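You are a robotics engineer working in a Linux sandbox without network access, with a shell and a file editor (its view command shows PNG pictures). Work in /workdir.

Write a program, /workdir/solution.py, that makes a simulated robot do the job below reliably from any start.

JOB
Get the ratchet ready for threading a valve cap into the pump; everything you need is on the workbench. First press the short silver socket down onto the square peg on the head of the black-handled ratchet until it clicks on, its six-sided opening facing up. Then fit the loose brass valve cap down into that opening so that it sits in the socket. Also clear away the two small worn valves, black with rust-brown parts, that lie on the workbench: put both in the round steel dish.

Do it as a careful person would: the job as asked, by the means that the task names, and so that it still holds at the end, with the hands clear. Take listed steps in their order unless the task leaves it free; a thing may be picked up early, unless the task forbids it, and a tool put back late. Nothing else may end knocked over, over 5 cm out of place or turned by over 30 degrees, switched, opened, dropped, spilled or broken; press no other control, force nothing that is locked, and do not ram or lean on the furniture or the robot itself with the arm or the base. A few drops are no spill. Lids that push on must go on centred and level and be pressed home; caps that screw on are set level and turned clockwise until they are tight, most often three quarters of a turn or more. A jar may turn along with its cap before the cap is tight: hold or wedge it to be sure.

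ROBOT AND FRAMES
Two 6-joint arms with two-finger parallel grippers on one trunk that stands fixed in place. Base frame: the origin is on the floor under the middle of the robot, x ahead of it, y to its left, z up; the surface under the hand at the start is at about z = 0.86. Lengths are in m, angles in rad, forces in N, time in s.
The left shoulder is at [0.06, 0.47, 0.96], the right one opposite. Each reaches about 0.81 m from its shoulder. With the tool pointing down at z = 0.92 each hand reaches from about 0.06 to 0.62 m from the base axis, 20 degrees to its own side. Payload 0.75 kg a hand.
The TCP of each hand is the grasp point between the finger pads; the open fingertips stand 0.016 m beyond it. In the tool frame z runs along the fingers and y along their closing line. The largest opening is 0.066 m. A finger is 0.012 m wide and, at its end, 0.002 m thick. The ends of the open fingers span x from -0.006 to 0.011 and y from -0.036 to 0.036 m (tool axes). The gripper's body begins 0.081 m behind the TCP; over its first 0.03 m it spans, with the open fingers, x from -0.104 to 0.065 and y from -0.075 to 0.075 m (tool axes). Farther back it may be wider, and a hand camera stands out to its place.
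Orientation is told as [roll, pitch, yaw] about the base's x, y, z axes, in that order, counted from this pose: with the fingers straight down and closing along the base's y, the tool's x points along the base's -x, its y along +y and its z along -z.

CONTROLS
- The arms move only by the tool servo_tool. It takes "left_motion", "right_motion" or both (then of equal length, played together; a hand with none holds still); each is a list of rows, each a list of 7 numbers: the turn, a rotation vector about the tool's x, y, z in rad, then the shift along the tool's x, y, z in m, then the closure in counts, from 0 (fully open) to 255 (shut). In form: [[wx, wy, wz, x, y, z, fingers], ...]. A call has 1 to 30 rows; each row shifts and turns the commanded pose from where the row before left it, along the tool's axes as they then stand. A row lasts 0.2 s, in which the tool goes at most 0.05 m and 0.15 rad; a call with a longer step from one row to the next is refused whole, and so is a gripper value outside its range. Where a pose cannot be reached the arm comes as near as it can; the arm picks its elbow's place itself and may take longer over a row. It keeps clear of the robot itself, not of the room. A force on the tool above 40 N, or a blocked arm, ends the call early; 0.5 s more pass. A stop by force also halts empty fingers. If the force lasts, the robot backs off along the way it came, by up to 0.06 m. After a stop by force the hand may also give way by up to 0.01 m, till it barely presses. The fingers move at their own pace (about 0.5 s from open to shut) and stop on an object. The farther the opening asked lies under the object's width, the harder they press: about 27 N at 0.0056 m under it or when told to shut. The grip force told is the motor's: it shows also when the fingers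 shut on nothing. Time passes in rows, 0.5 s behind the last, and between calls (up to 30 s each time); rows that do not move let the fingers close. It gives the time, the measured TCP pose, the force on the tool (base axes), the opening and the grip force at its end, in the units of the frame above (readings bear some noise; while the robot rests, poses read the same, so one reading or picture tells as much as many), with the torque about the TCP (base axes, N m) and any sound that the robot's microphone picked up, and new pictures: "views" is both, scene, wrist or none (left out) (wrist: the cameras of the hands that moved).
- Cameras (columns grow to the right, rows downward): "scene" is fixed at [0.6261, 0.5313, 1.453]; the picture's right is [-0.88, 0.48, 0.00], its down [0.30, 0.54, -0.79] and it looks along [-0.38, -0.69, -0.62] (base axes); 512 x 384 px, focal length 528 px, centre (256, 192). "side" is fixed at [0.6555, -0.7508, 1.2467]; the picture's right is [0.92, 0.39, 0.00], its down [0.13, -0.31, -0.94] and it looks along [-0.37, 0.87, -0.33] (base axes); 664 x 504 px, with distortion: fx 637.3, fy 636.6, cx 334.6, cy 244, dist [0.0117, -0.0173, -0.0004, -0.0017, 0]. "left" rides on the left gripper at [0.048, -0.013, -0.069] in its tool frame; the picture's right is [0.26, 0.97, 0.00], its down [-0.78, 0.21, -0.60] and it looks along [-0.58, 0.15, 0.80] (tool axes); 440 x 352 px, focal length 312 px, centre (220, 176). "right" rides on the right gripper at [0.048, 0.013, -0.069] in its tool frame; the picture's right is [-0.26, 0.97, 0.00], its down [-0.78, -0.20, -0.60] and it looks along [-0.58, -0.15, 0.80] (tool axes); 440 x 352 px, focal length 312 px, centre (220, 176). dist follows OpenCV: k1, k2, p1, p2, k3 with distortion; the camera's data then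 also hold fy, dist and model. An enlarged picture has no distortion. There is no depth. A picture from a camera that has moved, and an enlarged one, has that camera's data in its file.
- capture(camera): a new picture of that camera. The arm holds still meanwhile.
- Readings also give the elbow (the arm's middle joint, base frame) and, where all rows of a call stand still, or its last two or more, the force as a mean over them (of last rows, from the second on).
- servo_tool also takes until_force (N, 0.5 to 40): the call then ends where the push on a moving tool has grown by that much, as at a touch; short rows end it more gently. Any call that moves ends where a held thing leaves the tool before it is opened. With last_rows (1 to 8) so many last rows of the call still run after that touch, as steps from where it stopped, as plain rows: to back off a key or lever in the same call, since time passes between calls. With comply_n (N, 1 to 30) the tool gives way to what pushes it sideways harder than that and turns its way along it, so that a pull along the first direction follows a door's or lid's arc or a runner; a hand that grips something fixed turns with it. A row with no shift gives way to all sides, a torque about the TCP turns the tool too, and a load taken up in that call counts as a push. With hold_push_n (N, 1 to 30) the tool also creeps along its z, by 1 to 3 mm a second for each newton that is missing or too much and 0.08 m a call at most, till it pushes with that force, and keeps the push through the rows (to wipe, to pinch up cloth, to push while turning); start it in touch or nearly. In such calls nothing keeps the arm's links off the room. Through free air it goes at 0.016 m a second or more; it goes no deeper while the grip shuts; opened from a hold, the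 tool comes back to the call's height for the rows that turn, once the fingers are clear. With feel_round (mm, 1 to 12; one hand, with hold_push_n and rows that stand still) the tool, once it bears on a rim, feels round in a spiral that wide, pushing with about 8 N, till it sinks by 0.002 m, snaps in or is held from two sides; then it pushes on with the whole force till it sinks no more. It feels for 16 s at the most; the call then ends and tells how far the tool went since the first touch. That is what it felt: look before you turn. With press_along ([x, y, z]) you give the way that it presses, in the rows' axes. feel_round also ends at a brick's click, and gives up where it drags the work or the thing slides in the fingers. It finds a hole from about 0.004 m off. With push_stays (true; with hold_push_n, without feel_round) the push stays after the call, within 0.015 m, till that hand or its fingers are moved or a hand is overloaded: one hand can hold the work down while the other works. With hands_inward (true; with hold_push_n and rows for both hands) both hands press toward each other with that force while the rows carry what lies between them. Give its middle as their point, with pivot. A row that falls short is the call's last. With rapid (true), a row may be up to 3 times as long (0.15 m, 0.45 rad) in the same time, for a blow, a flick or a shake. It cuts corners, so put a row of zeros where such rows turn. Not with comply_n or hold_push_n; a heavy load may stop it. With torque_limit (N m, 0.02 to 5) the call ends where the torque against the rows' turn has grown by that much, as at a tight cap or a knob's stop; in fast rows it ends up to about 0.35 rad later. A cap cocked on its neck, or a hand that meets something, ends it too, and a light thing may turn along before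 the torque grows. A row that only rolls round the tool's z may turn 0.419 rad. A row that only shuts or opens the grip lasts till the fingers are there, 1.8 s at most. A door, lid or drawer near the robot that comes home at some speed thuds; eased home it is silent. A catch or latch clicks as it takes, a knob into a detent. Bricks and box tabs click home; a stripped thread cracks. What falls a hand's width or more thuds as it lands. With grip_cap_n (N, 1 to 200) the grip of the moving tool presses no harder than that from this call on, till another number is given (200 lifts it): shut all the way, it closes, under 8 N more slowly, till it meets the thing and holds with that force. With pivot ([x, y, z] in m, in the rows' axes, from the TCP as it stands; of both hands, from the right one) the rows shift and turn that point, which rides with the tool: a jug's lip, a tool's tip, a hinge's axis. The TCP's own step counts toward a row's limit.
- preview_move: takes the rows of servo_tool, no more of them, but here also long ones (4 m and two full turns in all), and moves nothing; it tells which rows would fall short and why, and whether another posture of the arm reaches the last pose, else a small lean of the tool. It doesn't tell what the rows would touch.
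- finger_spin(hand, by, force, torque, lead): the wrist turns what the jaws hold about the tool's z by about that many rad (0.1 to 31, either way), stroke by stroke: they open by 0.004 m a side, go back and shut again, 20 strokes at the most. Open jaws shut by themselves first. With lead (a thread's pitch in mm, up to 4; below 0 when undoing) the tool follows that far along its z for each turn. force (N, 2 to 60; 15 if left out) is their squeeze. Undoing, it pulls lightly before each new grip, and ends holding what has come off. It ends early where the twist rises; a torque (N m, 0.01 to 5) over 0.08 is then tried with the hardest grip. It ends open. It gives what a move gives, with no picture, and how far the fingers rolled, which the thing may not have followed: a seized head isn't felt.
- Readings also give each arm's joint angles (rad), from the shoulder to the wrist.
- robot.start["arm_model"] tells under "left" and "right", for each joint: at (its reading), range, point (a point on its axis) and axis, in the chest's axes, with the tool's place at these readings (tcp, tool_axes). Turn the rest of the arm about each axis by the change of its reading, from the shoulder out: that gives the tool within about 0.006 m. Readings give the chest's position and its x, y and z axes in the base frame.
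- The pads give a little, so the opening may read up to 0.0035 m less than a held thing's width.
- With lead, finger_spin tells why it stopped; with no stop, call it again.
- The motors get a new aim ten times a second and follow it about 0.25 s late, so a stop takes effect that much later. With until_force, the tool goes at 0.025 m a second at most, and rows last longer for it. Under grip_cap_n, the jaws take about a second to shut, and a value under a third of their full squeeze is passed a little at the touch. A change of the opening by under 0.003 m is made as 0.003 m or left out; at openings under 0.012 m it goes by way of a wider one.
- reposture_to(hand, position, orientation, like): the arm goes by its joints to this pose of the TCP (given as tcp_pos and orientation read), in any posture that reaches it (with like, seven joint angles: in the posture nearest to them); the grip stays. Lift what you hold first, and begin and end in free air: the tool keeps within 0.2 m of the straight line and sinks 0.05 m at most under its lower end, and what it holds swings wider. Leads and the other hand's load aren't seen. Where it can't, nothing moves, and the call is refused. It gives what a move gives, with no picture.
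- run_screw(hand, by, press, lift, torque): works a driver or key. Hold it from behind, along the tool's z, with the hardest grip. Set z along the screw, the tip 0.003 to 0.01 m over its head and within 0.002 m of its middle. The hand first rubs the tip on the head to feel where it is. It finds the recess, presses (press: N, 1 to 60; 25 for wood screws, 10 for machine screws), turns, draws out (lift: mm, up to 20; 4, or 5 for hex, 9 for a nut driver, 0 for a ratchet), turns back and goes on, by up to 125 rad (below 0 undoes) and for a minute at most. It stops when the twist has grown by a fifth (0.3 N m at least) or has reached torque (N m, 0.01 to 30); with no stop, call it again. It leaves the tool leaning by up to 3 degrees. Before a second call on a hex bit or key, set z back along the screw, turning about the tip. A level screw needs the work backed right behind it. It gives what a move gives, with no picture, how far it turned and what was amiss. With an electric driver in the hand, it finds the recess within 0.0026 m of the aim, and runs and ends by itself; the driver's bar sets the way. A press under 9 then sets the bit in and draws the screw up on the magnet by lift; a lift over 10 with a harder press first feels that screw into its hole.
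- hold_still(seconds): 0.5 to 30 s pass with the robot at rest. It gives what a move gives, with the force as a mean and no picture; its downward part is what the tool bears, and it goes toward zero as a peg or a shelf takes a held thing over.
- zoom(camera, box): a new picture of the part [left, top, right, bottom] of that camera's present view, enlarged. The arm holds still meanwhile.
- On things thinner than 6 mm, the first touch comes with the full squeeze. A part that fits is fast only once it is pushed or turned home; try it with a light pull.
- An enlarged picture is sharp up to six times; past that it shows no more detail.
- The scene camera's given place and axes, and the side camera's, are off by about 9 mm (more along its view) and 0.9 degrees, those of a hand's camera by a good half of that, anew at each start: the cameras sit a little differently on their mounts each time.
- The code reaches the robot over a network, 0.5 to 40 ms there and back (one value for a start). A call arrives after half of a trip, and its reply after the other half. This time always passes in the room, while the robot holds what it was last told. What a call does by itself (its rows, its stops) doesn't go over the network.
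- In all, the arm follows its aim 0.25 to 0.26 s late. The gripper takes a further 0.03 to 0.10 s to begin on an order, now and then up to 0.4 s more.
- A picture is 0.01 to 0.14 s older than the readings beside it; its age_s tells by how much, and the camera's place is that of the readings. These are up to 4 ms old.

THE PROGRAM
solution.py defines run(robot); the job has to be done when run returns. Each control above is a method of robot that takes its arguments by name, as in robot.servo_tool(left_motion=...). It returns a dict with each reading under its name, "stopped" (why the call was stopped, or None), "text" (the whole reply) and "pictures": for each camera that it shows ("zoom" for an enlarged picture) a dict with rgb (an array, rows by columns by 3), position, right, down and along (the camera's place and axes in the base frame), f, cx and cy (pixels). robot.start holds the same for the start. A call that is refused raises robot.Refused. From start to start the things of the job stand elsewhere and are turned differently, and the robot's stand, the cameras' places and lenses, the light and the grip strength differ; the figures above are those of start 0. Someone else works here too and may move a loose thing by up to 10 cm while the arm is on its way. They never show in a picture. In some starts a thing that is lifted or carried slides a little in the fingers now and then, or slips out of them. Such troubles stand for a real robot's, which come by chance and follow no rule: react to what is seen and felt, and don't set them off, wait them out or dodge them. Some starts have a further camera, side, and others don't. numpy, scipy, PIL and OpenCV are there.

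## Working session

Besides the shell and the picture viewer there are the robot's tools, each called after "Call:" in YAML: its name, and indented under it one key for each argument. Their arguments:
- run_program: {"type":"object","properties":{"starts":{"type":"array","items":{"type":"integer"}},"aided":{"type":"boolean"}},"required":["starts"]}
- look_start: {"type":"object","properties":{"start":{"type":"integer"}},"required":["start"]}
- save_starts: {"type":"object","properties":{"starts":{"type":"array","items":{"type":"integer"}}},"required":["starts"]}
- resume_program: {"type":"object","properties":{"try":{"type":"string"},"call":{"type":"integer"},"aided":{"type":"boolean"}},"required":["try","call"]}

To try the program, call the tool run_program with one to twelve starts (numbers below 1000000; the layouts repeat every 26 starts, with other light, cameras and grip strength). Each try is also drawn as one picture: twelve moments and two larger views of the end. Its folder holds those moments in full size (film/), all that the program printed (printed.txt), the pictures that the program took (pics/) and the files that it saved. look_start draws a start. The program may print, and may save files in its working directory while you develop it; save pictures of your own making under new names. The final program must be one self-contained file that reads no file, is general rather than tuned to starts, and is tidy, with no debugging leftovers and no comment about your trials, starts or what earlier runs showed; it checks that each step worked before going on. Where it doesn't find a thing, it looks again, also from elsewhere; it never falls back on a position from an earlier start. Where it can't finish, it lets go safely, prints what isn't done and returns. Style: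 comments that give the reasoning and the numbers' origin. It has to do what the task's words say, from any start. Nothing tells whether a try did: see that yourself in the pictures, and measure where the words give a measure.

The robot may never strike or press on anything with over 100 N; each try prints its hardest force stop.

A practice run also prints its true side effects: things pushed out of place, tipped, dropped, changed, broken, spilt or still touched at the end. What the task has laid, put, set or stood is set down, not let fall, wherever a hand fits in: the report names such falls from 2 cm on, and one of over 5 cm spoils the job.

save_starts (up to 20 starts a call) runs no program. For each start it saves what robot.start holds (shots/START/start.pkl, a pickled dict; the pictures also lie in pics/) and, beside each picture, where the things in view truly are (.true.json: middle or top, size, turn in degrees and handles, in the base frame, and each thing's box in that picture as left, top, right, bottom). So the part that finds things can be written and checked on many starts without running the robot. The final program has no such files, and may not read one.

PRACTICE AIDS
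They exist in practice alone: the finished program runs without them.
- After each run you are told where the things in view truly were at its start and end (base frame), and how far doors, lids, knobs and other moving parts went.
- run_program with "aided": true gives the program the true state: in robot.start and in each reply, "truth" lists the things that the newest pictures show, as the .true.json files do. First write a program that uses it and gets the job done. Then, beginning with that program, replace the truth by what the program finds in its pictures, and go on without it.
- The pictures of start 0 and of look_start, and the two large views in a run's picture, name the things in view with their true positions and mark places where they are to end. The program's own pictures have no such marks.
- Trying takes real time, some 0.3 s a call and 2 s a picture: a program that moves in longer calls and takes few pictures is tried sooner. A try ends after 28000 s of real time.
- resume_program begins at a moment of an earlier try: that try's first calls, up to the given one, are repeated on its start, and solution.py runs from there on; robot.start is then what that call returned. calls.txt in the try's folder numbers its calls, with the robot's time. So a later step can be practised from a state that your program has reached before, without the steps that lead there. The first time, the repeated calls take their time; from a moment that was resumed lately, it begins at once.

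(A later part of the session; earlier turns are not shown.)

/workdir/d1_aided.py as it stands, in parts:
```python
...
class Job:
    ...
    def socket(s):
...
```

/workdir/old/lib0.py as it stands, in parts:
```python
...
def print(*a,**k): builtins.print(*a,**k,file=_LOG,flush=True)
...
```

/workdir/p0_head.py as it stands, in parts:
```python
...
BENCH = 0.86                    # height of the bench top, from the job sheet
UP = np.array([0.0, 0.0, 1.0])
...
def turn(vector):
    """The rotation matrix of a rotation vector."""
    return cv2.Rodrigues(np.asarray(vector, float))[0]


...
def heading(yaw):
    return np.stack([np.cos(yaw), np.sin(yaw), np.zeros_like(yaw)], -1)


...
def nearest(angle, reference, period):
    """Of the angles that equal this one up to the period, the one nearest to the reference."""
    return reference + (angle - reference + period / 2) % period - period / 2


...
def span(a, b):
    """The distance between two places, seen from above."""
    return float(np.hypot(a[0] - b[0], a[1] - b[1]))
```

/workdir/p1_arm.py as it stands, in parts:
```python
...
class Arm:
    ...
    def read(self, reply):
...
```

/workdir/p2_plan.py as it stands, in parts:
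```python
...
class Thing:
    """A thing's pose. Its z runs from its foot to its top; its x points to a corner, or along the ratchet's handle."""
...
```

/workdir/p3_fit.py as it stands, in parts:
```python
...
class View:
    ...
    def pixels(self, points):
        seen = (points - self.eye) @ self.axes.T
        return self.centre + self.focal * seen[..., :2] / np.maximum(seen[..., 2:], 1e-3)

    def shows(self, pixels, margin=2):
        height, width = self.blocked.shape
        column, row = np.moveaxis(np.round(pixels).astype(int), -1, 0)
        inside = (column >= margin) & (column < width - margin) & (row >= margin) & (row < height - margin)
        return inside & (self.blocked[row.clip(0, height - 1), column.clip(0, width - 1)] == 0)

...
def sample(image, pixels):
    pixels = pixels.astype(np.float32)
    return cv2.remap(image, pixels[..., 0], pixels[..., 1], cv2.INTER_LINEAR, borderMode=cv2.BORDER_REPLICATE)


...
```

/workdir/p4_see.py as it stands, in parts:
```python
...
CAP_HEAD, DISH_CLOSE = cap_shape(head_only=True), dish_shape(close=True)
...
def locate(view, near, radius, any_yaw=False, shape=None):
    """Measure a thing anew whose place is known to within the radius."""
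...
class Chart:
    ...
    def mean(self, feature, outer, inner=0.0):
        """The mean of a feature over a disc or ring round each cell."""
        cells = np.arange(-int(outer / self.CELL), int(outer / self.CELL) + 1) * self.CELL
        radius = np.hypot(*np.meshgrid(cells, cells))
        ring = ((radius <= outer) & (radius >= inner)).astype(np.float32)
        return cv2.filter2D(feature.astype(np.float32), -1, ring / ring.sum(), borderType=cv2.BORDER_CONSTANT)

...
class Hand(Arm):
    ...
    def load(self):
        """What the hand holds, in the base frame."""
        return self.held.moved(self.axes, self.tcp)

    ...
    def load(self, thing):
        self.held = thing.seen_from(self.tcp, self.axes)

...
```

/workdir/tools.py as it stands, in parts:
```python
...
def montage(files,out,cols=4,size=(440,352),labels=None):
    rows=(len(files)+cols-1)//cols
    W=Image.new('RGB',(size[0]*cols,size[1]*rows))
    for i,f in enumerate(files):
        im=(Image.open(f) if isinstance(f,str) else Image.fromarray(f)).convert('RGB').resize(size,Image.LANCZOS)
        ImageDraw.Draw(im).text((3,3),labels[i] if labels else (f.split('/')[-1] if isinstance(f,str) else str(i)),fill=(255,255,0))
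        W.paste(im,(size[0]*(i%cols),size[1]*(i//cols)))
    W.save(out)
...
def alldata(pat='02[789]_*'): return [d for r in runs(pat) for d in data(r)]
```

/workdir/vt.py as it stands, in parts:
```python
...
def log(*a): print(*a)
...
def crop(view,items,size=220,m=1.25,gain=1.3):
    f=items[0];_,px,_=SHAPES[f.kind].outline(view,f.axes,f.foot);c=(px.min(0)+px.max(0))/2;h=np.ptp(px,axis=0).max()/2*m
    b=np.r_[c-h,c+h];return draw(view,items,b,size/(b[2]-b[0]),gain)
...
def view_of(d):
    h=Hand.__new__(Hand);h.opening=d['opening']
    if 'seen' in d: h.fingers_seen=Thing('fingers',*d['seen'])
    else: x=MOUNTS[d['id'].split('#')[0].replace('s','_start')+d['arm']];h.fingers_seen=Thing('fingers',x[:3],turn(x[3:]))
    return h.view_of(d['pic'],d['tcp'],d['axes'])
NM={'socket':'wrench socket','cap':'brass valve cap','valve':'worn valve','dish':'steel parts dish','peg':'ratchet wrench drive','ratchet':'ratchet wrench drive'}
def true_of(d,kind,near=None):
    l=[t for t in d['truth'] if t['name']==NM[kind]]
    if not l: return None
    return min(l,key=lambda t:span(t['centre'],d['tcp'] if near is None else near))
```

```bash
cd /workdir && grep -h "hover" runs/029_*/log.txt runs/030_*/log.txt | cut -c1-150 | head -50; sed -n 1,200p runs/030_start2/log.txt | cut -c1-190 | sed -n 1,75p
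```

```text
MOVED before hover socket (array([-74.,  60.,   0.]), 0)
  hover err [-0.8  0.5  0.5] q [ 1.08  0.39  1.62 -0.28  0.57  0.31]
  hover err [-0.   0.4 -1.4] q [ 1.18  0.32  1.73 -0.4   0.57  0.49]
MOVED before hover socket (array([36., 90.,  0.]), 0)
  hover err [ 0.5  0.6 -0.1] q [ 1.21  0.29  1.84 -0.67  0.41  0.8 ]
  hover err [0.1 0.5 0.1] q [ 1.3   0.37  1.71 -0.82  0.68  1.48]
  hover err [ 0.2 -0.5  0.5] q [ 1.11  0.3   1.78 -0.04  0.39 -0.34]
  hover err [ 0.9 -0.2  0.2] q [ 1.21  0.33  1.78 -0.67  0.45  0.81]
  hover err [0.4 0.5 0.2] q [ 1.29  0.4   1.67 -0.81  0.7   1.49]
  hover err [ 0.7 -0.4  0.8] q [ 1.1   0.31  1.77 -0.09  0.4  -0.27]
  hover err [-0.1 -0.1  0.8] q [ 1.08  0.39  1.61 -0.28  0.58  0.29]
  hover err [ 0.5  0.3 -0.4] q [ 1.14  0.44  1.53 -0.48  0.71  1.01]
  hover err [ 0.   0.2 -0.4] q [ 1.01  0.4   1.58 -0.    0.61 -0.48]
MOVED before hover cap (array([-16., -81.,  -3.]), 78)
  hover err [-0.5 -1.5 -1. ] q [ 1.13  0.53  1.38 -0.28  0.67  0.34]
  hover err [-1.1 -0.7 -1.4] q [ 1.17  0.59  1.28 -0.45  0.81  1.02]
  hover err [-0.6  0.7  0.8] q [ 1.05  0.55  1.33 -0.05  0.71 -0.37]
  hover err [ 0.   0.  -0.6] q [ 1.1   0.18  1.92 -0.36  0.5   0.41]
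  hover err [ 0.1 -0.5  0.1] q [ 1.16  0.22  1.85 -0.56  0.63  1.13]
  hover err [ 1.3 -0.8  1.6] q [ 1.09  0.2   1.93 -0.34  0.46  0.39]
  hover err [-0.1  0.9  0. ] q [ 1.15  0.22  1.9  -0.59  0.58  1.18]
  hover err [-1.   0.6  0.1] q [ 1.07  0.21  1.9  -0.2   0.5  -0.13]
MOVED before hover socket (array([32., 73.,  0.]), 0)
  hover err [ 0.5 -0.2  0.2] q [ 1.19  0.29  1.83 -0.63  0.4   0.73]
  hover err [-0.5  0.2 -1.2] q [ 1.27  0.38  1.69 -0.8   0.68  1.44]
  hover err [ 2.6 -1.   1.9] q [ 1.09  0.31  1.77 -0.04  0.4  -0.35]
  hover err [-1.3 -1.2  0.4] q [ 1.15  0.32  1.73 -0.35  0.55  0.43]
  hover err [-0.7  2.4  1.6] q [ 1.2   0.37  1.64 -0.54  0.71  1.16]
  hover err [ 0.9 -0.1  0.7] q [ 1.17  0.32  1.72 -0.39  0.57  0.47]
  hover err [-0.4  0.1 -0.1] q [ 1.16  0.32  1.74 -0.39  0.56  0.5 ]
  hover err [-0.7 -0.7  0.3] q [ 1.21  0.37  1.66 -0.56  0.71  1.2 ]
MOVED before hover socket (array([ 64., -66.,   0.]), 0)
  hover err [0.  0.  1.5] q [ 1.21  0.28  1.84 -0.63  0.42  0.74]
  hover err [-0.4 -0.2 -0.2] q [ 1.29  0.36  1.73 -0.83  0.66  1.46]
  hover err [-0.3  0.3  1.3] q [ 1.1   0.3   1.77  0.    0.41 -0.4 ]
  hover err [ 0.8 -0.3 -0.2] q [ 1.21  0.31  1.78 -0.66  0.47  0.8 ]
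  hover err [0.7 0.1 0. ] q [ 1.29  0.39  1.67 -0.81  0.72  1.48]
  hover err [0.2 0.8 0.5] q [ 1.1   0.3   1.74 -0.08  0.43 -0.28]
  229      hover along -4.2 across -2.0 z 3.2 [ 0.4 -2.1  4.7] | true along 34 across 26 z -5 tilt 18 yaw 38
   52      hover along -3.9 across 0.7 z 2.9 [ 2.2 -1.6  6.2] | true along -8 across 4 z 3 tilt 21 yaw 4
  103      hover along 0.7 across -0.6 z 4.4 [ 2.  -3.3  5. ] | true along 1 across 2 z 9 tilt 4 yaw -3
   12 calib left [9.2 1.  3.8] 0.63
   20 calib right [ 2.4  1.  -4.1] 0.69
   20    #5 locate dish(404,-168,-9 t2 y-3 s0.57) d [ 5.4 17.3 -9.3] | off true [-31.  35.  -9.] tilt 0
   20    #5 locate dish(541,-146,-9 t1 y-2 s0.33) d [16.  36.8 -8.6] | off true [105.  57.  -9.] tilt 0
   20    #5 locate dish(439,-213,0 t2 y-1 s0.84) d [-4.1  0.3  0.3] | off true [ 3. -9.  0.] tilt 0
   20    #5 locate dish(450,-211,7 t2 y-1 s0.83) d [-14.5   6.    6.8] | off true [14. -7.  7.] tilt 0
   20    #5 locate dish(439,-212,-7 t1 y-1 s0.68) d [-5.8  9.9 -6.7] | off true [ 3. -9. -7.] tilt 0
   20 survey ratchet(310,11,0 t0 y84 s0.69) dish(439,-213,0 t2 y-1 s0.84) valve(325,-38,0 t0 y0 s1.00) socket(467,228,0 t0 y0 s1.00) socket(487,231,0 t0 y0 s1.00) socket(460,227,0 t0 y0 s1.0
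   20 inspect [309.6  10.6 875. ] [left yaw -60 lean 17 cost 0.0]
   24    #6 locate peg(313,-2,-8 t0 y2 s0.66) d [  3.4 -12.7  -8.4] | off true [ 3.  6. -8.] tilt None
   24    #6 locate socket(295,27,15 t0 y-19 s0.36) d [-14.6  16.5  -7. ] | off true [-165. -198.   15.] tilt 0
   24   notice valve(330,-49,0 t0 y0 s1.00)
   24 inspect [467.3 228.1 860. ] [left yaw -30 lean 17 cost 0.0]
   27   notice socket(461,226,0 t0 y0 s1.00)
   27    #7 identify socket(462,228,-6 t2 y1 s0.53) d [ 1.   2.  -5.9] | off true [ 2.  2. -6.] tilt 0
   27   votes [ 0.   7.2 -0.2 -2.   0.   0. ]
   27 fetch socket(462,228,-6 t2 y1 s0.53) direct [left yaw -90 lean 22 cost 1.8] detour [left yaw -90 lean 22 cost 5.6]
   33    #8 locate socket(458,224,-4 t2 y2 s0.56) d [-4.5 -3.5  2.1] | off true [-2. -1. -4.] tilt 0
   38    #9 locate socket(460,223,-3 t2 y2 s0.61) d [ 1.6 -1.6  0.6] | off true [-1. -3. -3.] tilt 0
   40   opening 0.0317
   41    #10 load socket(459,223,7 t2 y1 s0.64) d [ 0.8  0.1 -0.1] | off true [-0. -3. -4.] tilt 1
   41 thread 0 [left yaw -89 lean 24 cost 0.3]
   47    #11 load socket(281,-4,34 t21 y4 s0.75) d [-0.1 -0.6 -0.5] | off true [  2.  -2. -10.] tilt 21
   47    #11 locate peg(313,-9,-8 t1 y2 s0.63) d [ 0.1 -7.1  0.8] | off true [ 3. -2. -8.] tilt None
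   50    #12 load socket(310,-7,31 t20 y3 s0.74) d [-0.   0.1 -0.1] | off true [ 1. -2. -8.] tilt 21
   50    #12 trim peg(311,-4,-8 t2 y2 s0.27) d [-1.7  5.4 -0.3] | off true [ 1.  4. -8.] tilt None
   52      hover along -3.9 across 0.7 z 2.9 [ 2.2 -1.6  6.2] | true along -8 across 4 z 3 tilt 21 yaw 4
   56      slid along 2.8 across -1.5 z -1.6 [-11.1  13.6   3.7] | true along -1 across 2 z -1 tilt 21 yaw 4
   61      righted along 4.2 across 1.3 z -9.1 [-10.5  15.5  -0.9] | true along 1 across 1 z -8 tilt 2 yaw 1
   62     press [313.3  -2.3 903.4] [-6.9 10.3  2.5] False
   63     press [313.4  -2.3 903.3] [-8.7 11.5  5.5] False
   63     press [313.6  -2.5 902.8] [ 0. -1. 15.] False
   64     press [313.6  -2.7 902.6] [ 3.1 -5.  18.5] False
   65     press [313.5  -2.  902. ] [-2.3  2.6 15.7] False
   65      HEARD heard: snap
   65     press [313.4  -1.9 900.5] [-1.5 -0.5 20.5] True
   67 inspect [311.4  -3.9 875. ] [right yaw 60 lean 17 cost 0.0]
   75    #13 locate peg(300,-19,7 t1 y-17 s0.36) d [-11.3 -14.9   7.1] | off true [-10. -11.   7.] tilt None
   75    #13 locate socket(315,-12,19 t2 y13 s0.53) d [ 3.6 -7.7 -2.8] | off true [ 4. -3. -3.] tilt 0
   75   brass [-0.06 -0.05 -0.05]
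   75   notice valve(348,-75,0 t0 y0 s1.00) valve(375,100,0 t0 y0 s1.00) cap(389,64,0 t0 y0 s0.92) cap(406,82,0 t0 y0 s0.98)
   75 inspect [405.6  82.1 860. ] [right yaw 60 lean 17 cost 0.0]
   78   notice valve(387,102,0 t0 y0 s1.00) cap(408,77,0 t0 y0 s0.98)
   78    #14 identify cap(403,68,-1 t1 y5 s0.61) d [-4.6 -8.2 -0.9] | off true [ 2. -6. -1.] tilt 0
   78 fetch cap(403,68,-1 t1 y5 s0.61) direct [left yaw -55 lean 15 cost 0.1] detour [left yaw -55 lean 15 cost 4.1]
   85    #15 locate cap(408,79,-5 t2 y-3 s0.63) d [ 5.1 10.8 -4. ] | off true [ 7.  5. -5.] tilt 0
   86    #16 locate cap(406,81,-5 t4 y-3 s0.68) d [-2.7  1.6  0.2] | off true [ 5.  6. -5.] tilt 0
   89    #17 locate cap(406,78,-5 t4 y-3 s0.67) d [-0.  -2.6 -0.4] | off true [ 4.  3. -6.] tilt 0
   91   opening 0.0211
   92    #18 load cap(404,78,5 t4 y-3 s0.62) d [ 0.1 -0.5  0.4] | off true [ 4.  2. -6.] tilt 2
   92 seat [left yaw -48 lean 20 cost 0.1]
   96    #19 load cap(291,-31,63 t2 y14 s0.62) d [-0.3 -0.   0.2] | off true [ 9.  4. -6.] tilt 6
   96    #19 locate socket(323,-3,20 t3 y1 s0.47) d [8.  8.2 0.9] | off true [12.  4. -2.] tilt 0
   99    #20 load cap(321,-4,57 t4 y1 s0.63) d [ 0.3  0.3 -0.5] | off true [ 8.  4. -6.] tilt 3
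   99    #20 trim socket(320,-0,19 t3 y1 s0.33) d [-3.2  3.1 -0.7] | off true [ 9.  7. -3.] tilt 0
  103      hover along 0.7 across -0.6 z 4.4 [ 2.  -3.3  5. ] | true along 1 across 2 z 9 tilt 4 yaw -3
  109      down along 2.6 across -1.2 z -17.8 [ 2.1 -4.9  9.9] | true along 3 across 2 z -14 tilt 4 yaw -3
  111 inspect [315.  -11.6 875. ] [right yaw 60 lean 17 cost 0.0]
  118    #21 locate peg(312,5,-7 t2 y-25 s0.43) d [-2.5 17.  -6.5] | off true [ 2. 14. -6.] tilt None
  118    #21 locate socket(322,1,16 t0 y1 s0.40) d [ 6.8 12.9 -6. ] | off true [12.  9. -6.] tilt 0
  118   brass [0.44 0.64 0.66]
  118    #21 cap_on cap(312,-13,37 t5 y9 s0.60) d [ -9.7 -14.1   6.8] | off true [ 1. -8. -0.] tilt 5
  118   notice valve(347,-77,0 t0 y0 s1.00) cap(348,43,0 t0 y0 s0.96) valve(375,99,0 t0 y0 s1.00)
  118   cap depth 10.8 tilt 6
  118 fetch cap(312,-13,37 t5 y9 s0.60) direct [right yaw 69 lean 22 cost 1.1] detour [right yaw 69 lean 22 cost 5.7]
  121    #22 locate cap(316,-10,36 t6 y11 s0.58) d [ 3.6  3.3 -1.7] | off true [ 5. -4. -2.] tilt 5
  126    #23 locate cap(314,-8,36 t4 y11 s0.51) d [-1.5  1.2  0.6] | off true [ 4. -3. -1.] tilt 5
  129   opening 0.0272
  130 SETBACK the fingers did not close on the cap
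  145 calib left [9.1 1.3 3.7] 0.67
  155 calib right [ 2.2  1.5 -4. ] 0.71
  155    #29 locate dish(398,-163,-8 t0 y1 s0.55) d [ 1.4 23.2 -8.2] | off true [-38.  40.  -8.] tilt 0
  155    #29 locate dish(439,-212,-1 t2 y-1 s0.84) d [-3.2  3.6 -1.1] | off true [ 3. -8. -1.] tilt 0
  155    #29 locate dish(450,-211,6 t2 y1 s0.83) d [-15.9   4.5   6.3] | off true [13. -7.  6.] tilt 0
  155    #29 locate dish(438,-213,-7 t1 y-1 s0.61) d [-6.7 11.6 -6.8] | off true [  2. -10.  -7.] tilt 0
```

```bash
cd /workdir && grep -n -A28 "def line_up\|def thread\|def aim_at\|def fit_socket\|def mount" d1_aided.py | head -120; cat t_pg.py
```

```text
exec(open('vt.py').read())
L=[]
for d in alldata('02[789]_*')+alldata('030_*'):
    if not(d['tag']=='look_peg' or any(f[1]=='peg' and f[4]>0.6 for f in d.get('fits',[]))): continue
    t=true_of(d,'peg')
    if not t: continue
    v=view_of(d)
    if d['tag']:
        s=true_of(d,'socket');ax=d['axes']@hand_axes(0,0.26).T@UP
        so=search(v,SHAPES['socket'],[Thing('socket',np.array(s['centre'])-0.016*ax,d['axes']@hand_axes(0,0.26).T@turn(y*UP)) for y in (0,.26,.52,.78)],0.012,[.01,.01,.01,.15,.15,.3],v.axes[2]);v.block(so.hull())
    elif d['held']: v.block(Thing(*d['held']).moved(d['axes'],d['tcp']).hull())
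    f=locate(v,Thing('peg',np.r_[t['centre'][:2],BENCH],turn(0.1*UP)),0.015)
    L.append((d,v.blocked,f.foot,f.axes,f.score,np.array(t['centre'])))
pickle.dump(L,open('pegv.pkl','wb'))
ims=[];lab=[]
for d,b,foot,axes,sc,c in L[::2][:32]:
    v=view_of(d);f=Thing('peg',foot,axes);ims.append(crop(v,[f],200,1.9,1.0));lab.append(d['id']+' %.2f %s'%(sc,mm(foot-c+0.027*UP).round()))
print(len(L));montage(ims,'m.png',8,(200,200),lab)
```

```bash
cd /workdir && cat > t_tone.py <<'E'
exec(open('vt.py').read())
L=pickle.load(open('pegv.pkl','rb'))
def lev(v,f,r,z):
    P=(r*heading(np.arange(24)*np.pi/12)+z*UP)@f.axes.T+f.foot
    px=v.pixels(P);ok=v.shows(px)
    l=np.log(sample(v.rgb,px[None])[0]+10)-np.median(np.log(v.rgb[::4,::4]+10),axis=(0,1))
    return l[ok,2]
rows=[]
rng=np.random.default_rng(0)
F=[]
for d,b,foot,axes,sc,c in L:
    v=view_of(d);v.blocked=b;f=Thing('peg',foot,axes)
    rows.append([sc,*[np.percentile(lev(v,f,r,z),p) for r,z,p in ((0.009,0.022,50),(0.0135,0.0215,50),(0.0135,0.0215,70),(0.0145,0.018,50),(0.0145,0.018,70))]])
    for t in d['truth']:
        if t['name'] in('worn valve','brass valve cap','wrench socket') and span(t['centre'],c)<0.12 and t['centre'][2]<0.885:
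            ray=np.array(t['centre'])-v.eye;p=v.eye+ray*(BENCH+0.027-v.eye[2])/ray[2]
            if not v.shows(v.pixels(p)): continue
            g=locate(v,Thing('peg',np.r_[p[:2],BENCH]),0.01,True)
            if g.score>0.3 and span(g.foot,foot)>0.015: F.append([g.score,*[np.percentile(lev(v,g,r,z),p) for r,z,p in ((0.009,0.022,50),(0.0135,0.0215,50),(0.0135,0.0215,70),(0.0145,0.018,50),(0.0145,0.018,70))],len(t['name'])])
rows=np.array(rows);print(np.percentile(rows,[0,5,25,50,75,100],axis=0))
F=np.array(F)
for k in set(F[:,-1]): print(k,(F[:,-1]==k).sum());print(np.percentile(F[F[:,-1]==k],[0,50,90,100],axis=0))
E
python3 t_tone.py
```

```text
Traceback (most recent call last):
  File "/workdir/t_tone.py", line 13, in <module>
    rows.append([sc,*[np.percentile(lev(v,f,r,z),p) for r,z,p in ((0.009,0.022,50),(0.0135,0.0215,50),(0.0135,0.0215,70),(0.0145,0.018,50),(0.0145,0.018,70))]])
                      ~~~~~~~~~~~~~^^^^^^^^^^^^^^^^
IndexError: index -1 is out of bounds for axis 0 with size 0
```

```bash
cd /workdir && sed -i 's/return l\[ok,2\]/return l[ok,2] if ok.any() else np.zeros(1)/' t_tone.py && python3 t_tone.py
```

```text
[[ 0.   -0.42 -0.2   0.18 -0.68 -0.68]
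 [ 0.61 -0.4   0.68  0.74  0.49  0.74]
 [ 0.66 -0.25  0.74  0.81  0.61  0.79]
 [ 0.69 -0.14  0.8   0.89  0.67  0.86]
 [ 0.73 -0.08  0.85  0.98  0.71  0.92]
 [ 0.77  0.03  1.06  1.28  0.81  0.99]]
10.0 39
[[ 0.31 -0.64 -0.24 -0.07 -0.1  -0.04 10.  ]
 [ 0.5  -0.12  0.02  0.12  0.05  0.18 10.  ]
 [ 0.56  0.08  0.18  0.67  0.36  0.82 10.  ]
 [ 0.59  1.01  0.8   1.03  0.76  1.03 10.  ]]
13.0 7
[[ 0.41 -0.29 -0.22 -0.17 -0.21 -0.17 13.  ]
 [ 0.46 -0.24 -0.21 -0.16 -0.19 -0.13 13.  ]
 [ 0.49  0.42  0.24  0.5   0.22  0.34 13.  ]
 [ 0.5   0.65  0.55  0.75  0.49  0.66 13.  ]]
15.0 1
[[ 0.44 -0.2  -0.04  0.09 -0.07  0.   15.  ]
 [ 0.44 -0.2  -0.04  0.09 -0.07  0.   15.  ]
 [ 0.44 -0.2  -0.04  0.09 -0.07  0.   15.  ]
 [ 0.44 -0.2  -0.04  0.09 -0.07  0.   15.  ]]
```

```bash
cd /workdir && cat > t_eng.py <<'E'
exec(open('vt.py').read())
L=pickle.load(open('sockv.pkl','rb'));print(len(L),[type(x) for x in L[0]])
E
python3 t_eng.py; cat t_e.py | head -40; grep -n "votes" runs/030_*/log.txt
```

```text
48 [<class 'dict'>, <class 'numpy.ndarray'>, <class 'numpy.ndarray'>, <class 'float'>]
exec(open('vt.py').read());exec(open('sh.py').read())
D=alldata();S=socket_shape();rows=[];lab=[];OUT=[]
for d in D:
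    if d['tag'] not in ('hover_socket','around_socket','held_socket'): continue
    t=true_of(d,'socket')
    if t is None or span(t['centre'],d['tcp'])>0.04 or t['tilt']>3: continue
    v=view_of(d);foot=np.array(t['centre'])-.016*UP
    f=search(v,S,[Fit(turn([0,0,np.radians(t['yaw'])]),foot+z*UP) for z in (-.008,0,.008)],0.02,STAND)
    az=np.radians(np.arange(360)*1.0);z=np.arange(11,31,.25)/1e3
    out=np.c_[np.cos(az),np.sin(az),0*az]@f.axes.T;X=f.foot+.015*out[None]+z[:,None,None]*f.axes[:,2]
    s=v.eye-X;face=(s*out).sum(-1)/np.linalg.norm(s,axis=-1);px=v.pixels(X)
    im=sample(d['pic']['rgb'],px)*((face>0.15)&v.shows(px))[...,None]
    OUT.append((d['id'],d['tag'],v,f))
    if d['tag']!='held_socket':rows.append(np.clip(im[::-1,:]*1.5,0,255).astype(np.uint8));lab.append(d['id'])
montage(rows[:32],'m.png',4,(440,98),lab)
pickle.dump([(a,b,f.axes,f.foot) for a,b,v,f in OUT],open('sockfits.pkl','wb'))
runs/030_start0/log.txt:90:  195   votes [-1.  -3.6 -1.3  8.3  1.2  0. ]
runs/030_start2/log.txt:16:   27   votes [ 0.   7.2 -0.2 -2.   0.   0. ]
```

```bash
cd /workdir && cat > t_eng.py <<'E'
exec(open('vt.py').read())
L=pickle.load(open('sockv.pkl','rb'))
def votes2(view, socket,mode):
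    around = np.radians(np.arange(0, 360, 4))
    outward = heading(around) @ socket.axes.T
    heights = np.array([0.0155, 0.0165, 0.0255, 0.0265, 0.0195, 0.0205, 0.0215, 0.0225])
    points = socket.foot + heights[:, None, None] * socket.axis + 0.015 * outward
    sight = view.eye - points[-1]
    seen = ((sight * outward).sum(1) > 0.25 * np.linalg.norm(sight, axis=1)) & view.shows(view.pixels(points)).all(0)
    level = np.log(sample(view.rgb, view.pixels(points)).mean(2) + 10)
    a,b=level[4:].mean(0)-level[:2].mean(0),level[4:].mean(0)-level[2:4].mean(0)
    ridge=np.minimum(a,b)
    if mode: ridge=np.maximum(ridge,np.minimum(-a,-b))
    votes = (ridge / 0.1).clip(0, 1) - 0.2
    return np.array([votes[seen & (np.abs(nearest(around - flat, 0, 2 * np.pi)) < 0.62)].sum() for flat in (np.arange(6) + 0.5) * np.pi / 3])
for d,a,b,sc in L:
    foot,axes=(a,b) if a.shape==(3,) else (b,a)
    v=view_of(d);s=Thing('socket',foot,axes);t=true_of(d,'socket')
    k=np.degrees(s.yaw)-t['yaw']
    print(d['id'],d['tag'][:5],'%.2f %4.0f'%(sc,k),votes2(v,s,0).round().astype(int),votes2(v,s,1).round().astype(int))
E
python3 t_eng.py
```

```text
027s2#4 hover 0.54   -6 [0 0 0 0 2 0] [1 0 0 0 2 1]
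027s2#5 aroun 0.58   -7 [-1  0  0  0  8 -1] [0 0 0 0 8 2]
027s2#6 held_ 0.63   -6 [-1  0  0  0  7 -1] [-1  0  0  0  7 -1]
028s3#11 hover 0.42    0 [ 0 -3 -4 -1  0  0] [ 0 -3 -3  0  0  0]
028s3#12 aroun 0.44   -2 [ 0 -3 -4 -1  0  0] [ 0 -3 -1 -1  0  0]
028s3#13 held_ 0.55   -1 [ 0 -2 -4 -1  0  0] [ 0 -2 -4 -1  0  0]
028s4#11 hover 0.49    1 [-3 -3  0  0  0  0] [ 0 -3  0  0  0  0]
028s4#12 aroun 0.63    1 [-3 -4 -1  0  0  0] [-2 -4 -1  0  0  0]
028s4#13 held_ 0.47    1 [-2 -3  0  0  0  0] [-1 -3  0  0  0  0]
029s10#11 hover 0.53   -0 [ 0 -3 -3  0  0  0] [ 0 -1  0  1  0  0]
029s10#12 aroun 0.62    1 [ 0 -3 -4 -1  0  0] [ 0 -2  0  0  0  0]
029s10#13 held_ 0.66    1 [ 0 -2 -4 -1  0  0] [ 0 -2  1  2  0  0]
029s11#4 hover 0.49    2 [ 0 -2 -3  0  0  0] [ 0 -2 -3  0  0  0]
029s11#5 aroun 0.60    0 [ 0 -3 -4 -1  0  0] [ 0 -2 -4 -1  0  0]
029s11#6 held_ 0.59    0 [ 0 -2 -3  0  0  0] [ 0 -2 -3  0  0  0]
029s12#4 hover 0.57    4 [-4 -1  0  0  0 -3] [-4 -1  0  0  0 -3]
029s12#5 aroun 0.45    4 [-4 -1  0  0  0 -2] [-3  0  0  0  0 -2]
029s12#6 held_ 0.45    5 [-4 -1  0  0  0 -2] [-1  0  0  0  0 -2]
029s12#20 hover 0.57    3 [-4 -1  0  0  0 -3] [-3  0  0  0  0 -3]
029s12#21 aroun 0.44    4 [-4 -1  0  0  0 -3] [ 0  1  0  0  0 -3]
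029s12#22 held_ 0.55    5 [-3  0  0  0  0 -2] [-1  0  0  0  0 -2]
029s13#4 hover 0.57   -4 [-3  0  0  0  0 -3] [-2  1  0  0  0 -2]
029s13#5 aroun 0.63   -4 [-4 -1  0  0  0 -3] [-1 -1  0  0  0 -2]
029s13#6 held_ 0.62   -4 [-3  0  0  0  0 -2] [-3  0  0  0  0 -2]
029s14#4 hover 0.53   -6 [-4 -1  0  0  0 -2] [-4 -1  0  0  0 -2]
029s14#5 aroun 0.64   -3 [-3  0  0  0  0 -3] [-3  0  0  0  0 -2]
029s14#6 held_ 0.59   -2 [-3 -1  0  0  0 -2] [-3 -1  0  0  0 -2]
029s17#4 hover 0.53   -3 [-2 -4 -1  0  0  0] [-2 -4 -1  0  0  0]
029s17#5 aroun 0.64   -2 [-3 -4 -1  0  0  0] [-3 -3  0  0  0  0]
029s17#6 held_ 0.63   -1 [-2 -4 -1  0  0  0] [-2 -3 -1  0  0  0]
029s18#4 hover 0.54    2 [ 0  0 -2 -1  2  0] [ 0  0 -2 -1  2  0]
029s18#5 aroun 0.62    3 [ 0  0 -3 -1  2  0] [ 0  0 -1 -1  2  0]
029s18#6 held_ 0.63    3 [ 0  0 -2 -3  0  0] [ 0  0 -2 -3  0  0]
029s5#11 hover 0.58   -0 [ 0  0 -3 -1  2  0] [ 0  0 -2 -1  2  0]
029s5#12 aroun 0.62   -1 [ 0  0 -3 -2  2  0] [ 0  0 -2  0  2  0]
029s5#13 held_ 0.66   -1 [ 0  0 -2 -1  3  0] [ 0  0 -2  0  3  0]
029s6#4 hover 0.45   -2 [ 0  0 -2  0  2  0] [ 0  0 -2  2  2  0]
029s6#5 aroun 0.49   -5 [ 0  0 -2 -4  0  0] [ 0  0 -2  2  0  0]
029s6#6 held_ 0.53   19 [ 0  0 -2 -3  0  0] [ 0  0 -2  0  2  0]
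029s7#4 hover 0.50   -1 [-1  0  0  0 10  1] [-1  0  0  0 10  1]
029s7#5 aroun 0.56    2 [-1  0  0  0 10  0] [-1  0  0  0 10  0]
029s7#6 held_ 0.60    2 [-1  0  0  0  8  0] [-1  0  0  0  8  0]
029s8#4 hover 0.43    2 [ 0  0  0  1 12  2] [ 0  0  0  2 12  2]
029s8#5 aroun 0.42  118 [ 0  0 -1 -4 -2  0] [0 0 2 9 4 0]
029s8#6 held_ 0.32   15 [0 0 0 4 4 0] [0 0 0 4 4 0]
029s9#11 hover 0.50    1 [ 0  0 -3 -1  2  0] [ 0  0 -3 -1  2  0]
029s9#12 aroun 0.51   -1 [ 0  0 -3 -2  3  0] [ 0  0 -3 -2  3  0]
029s9#13 held_ 0.60    2 [ 0  0 -2 -1  2  0] [ 0  0 -2 -1  2  0]
```

```bash
cd /workdir && cat > t_tone2.py <<'E'
exec(open('vt.py').read())
rows=[]
ring=heading(np.arange(12)*np.pi/6)
for d in alldata('02[789]_*')+alldata('030_*'):
    t=true_of(d,'cap') if d['truth'] else None
    if not t or t['tilt']>10 or span(t['centre'],d['tcp'])>0.12: continue
    v=view_of(d);c=np.array(t['centre'])
    if not v.shows(v.pixels(c)): continue
    f=locate(v,Thing('cap',c-0.0125*UP,turn(np.radians(t['yaw'])*UP)),0.02,True,CAP_HEAD)
    if f.score<0.4: continue
    P=np.vstack([0.008*ring+z*UP for z in (0.017,0.025)])@f.axes.T+f.foot
    l=np.log(sample(v.rgb,v.pixels(P)[None])[0]+10)-np.median(np.log(v.rgb[::4,::4]+10),axis=(0,1))
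    rows.append((np.median(l[:,0]-l[:,2]),np.percentile(l[:,0]-l[:,2],75),f.score,d['id'],d['tag']))
rows.sort();print(len(rows));[print('%.2f %.2f %.2f'%r[:3],*r[3:]) for r in rows[:12]];print(np.percentile([r[0] for r in rows],[10,25,50,75]))
E
python3 t_tone2.py
```

```text
106
-0.13 -0.10 0.45 029s7#32 survey
-0.11 0.17 0.58 029s8#20 cap_done
-0.11 0.00 0.52 029s8#35 survey
-0.10 0.04 0.56 029s14#25 around_valve
-0.06 0.03 0.58 029s8#2 survey
-0.05 -0.04 0.51 029s7#13 held_cap
-0.03 0.02 0.46 029s12#45 look_socket
-0.01 0.52 0.48 029s17#34 around_valve
-0.01 0.11 0.57 029s9#0 survey
0.02 0.31 0.57 029s12#48 cap_done
0.03 0.13 0.54 029s9#7 survey
0.07 0.29 0.55 028s3#21 look_socket
[0.05 0.48 0.61 0.65]
```

```bash
cd /workdir && cat >> t_tone2.py <<'E'
ims=[];lab=[]
D={d['id']:d for d in alldata('02[789]_*')+alldata('030_*')}
for r in rows[:16]:
    d=D[r[3]];t=true_of(d,'cap');v=view_of(d);c=np.array(t['centre'])
    f=locate(v,Thing('cap',c-0.0125*UP,turn(np.radians(t['yaw'])*UP)),0.02,True,CAP_HEAD)
    ims.append(crop(v,[f],200,2.2,1.0));lab.append(r[3]+' %.2f %.2f'%(r[0],r[2]))
montage(ims,'m.png',8,(200,200),lab)
E
python3 t_tone2.py >/dev/null
```

```text
(no output)
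```

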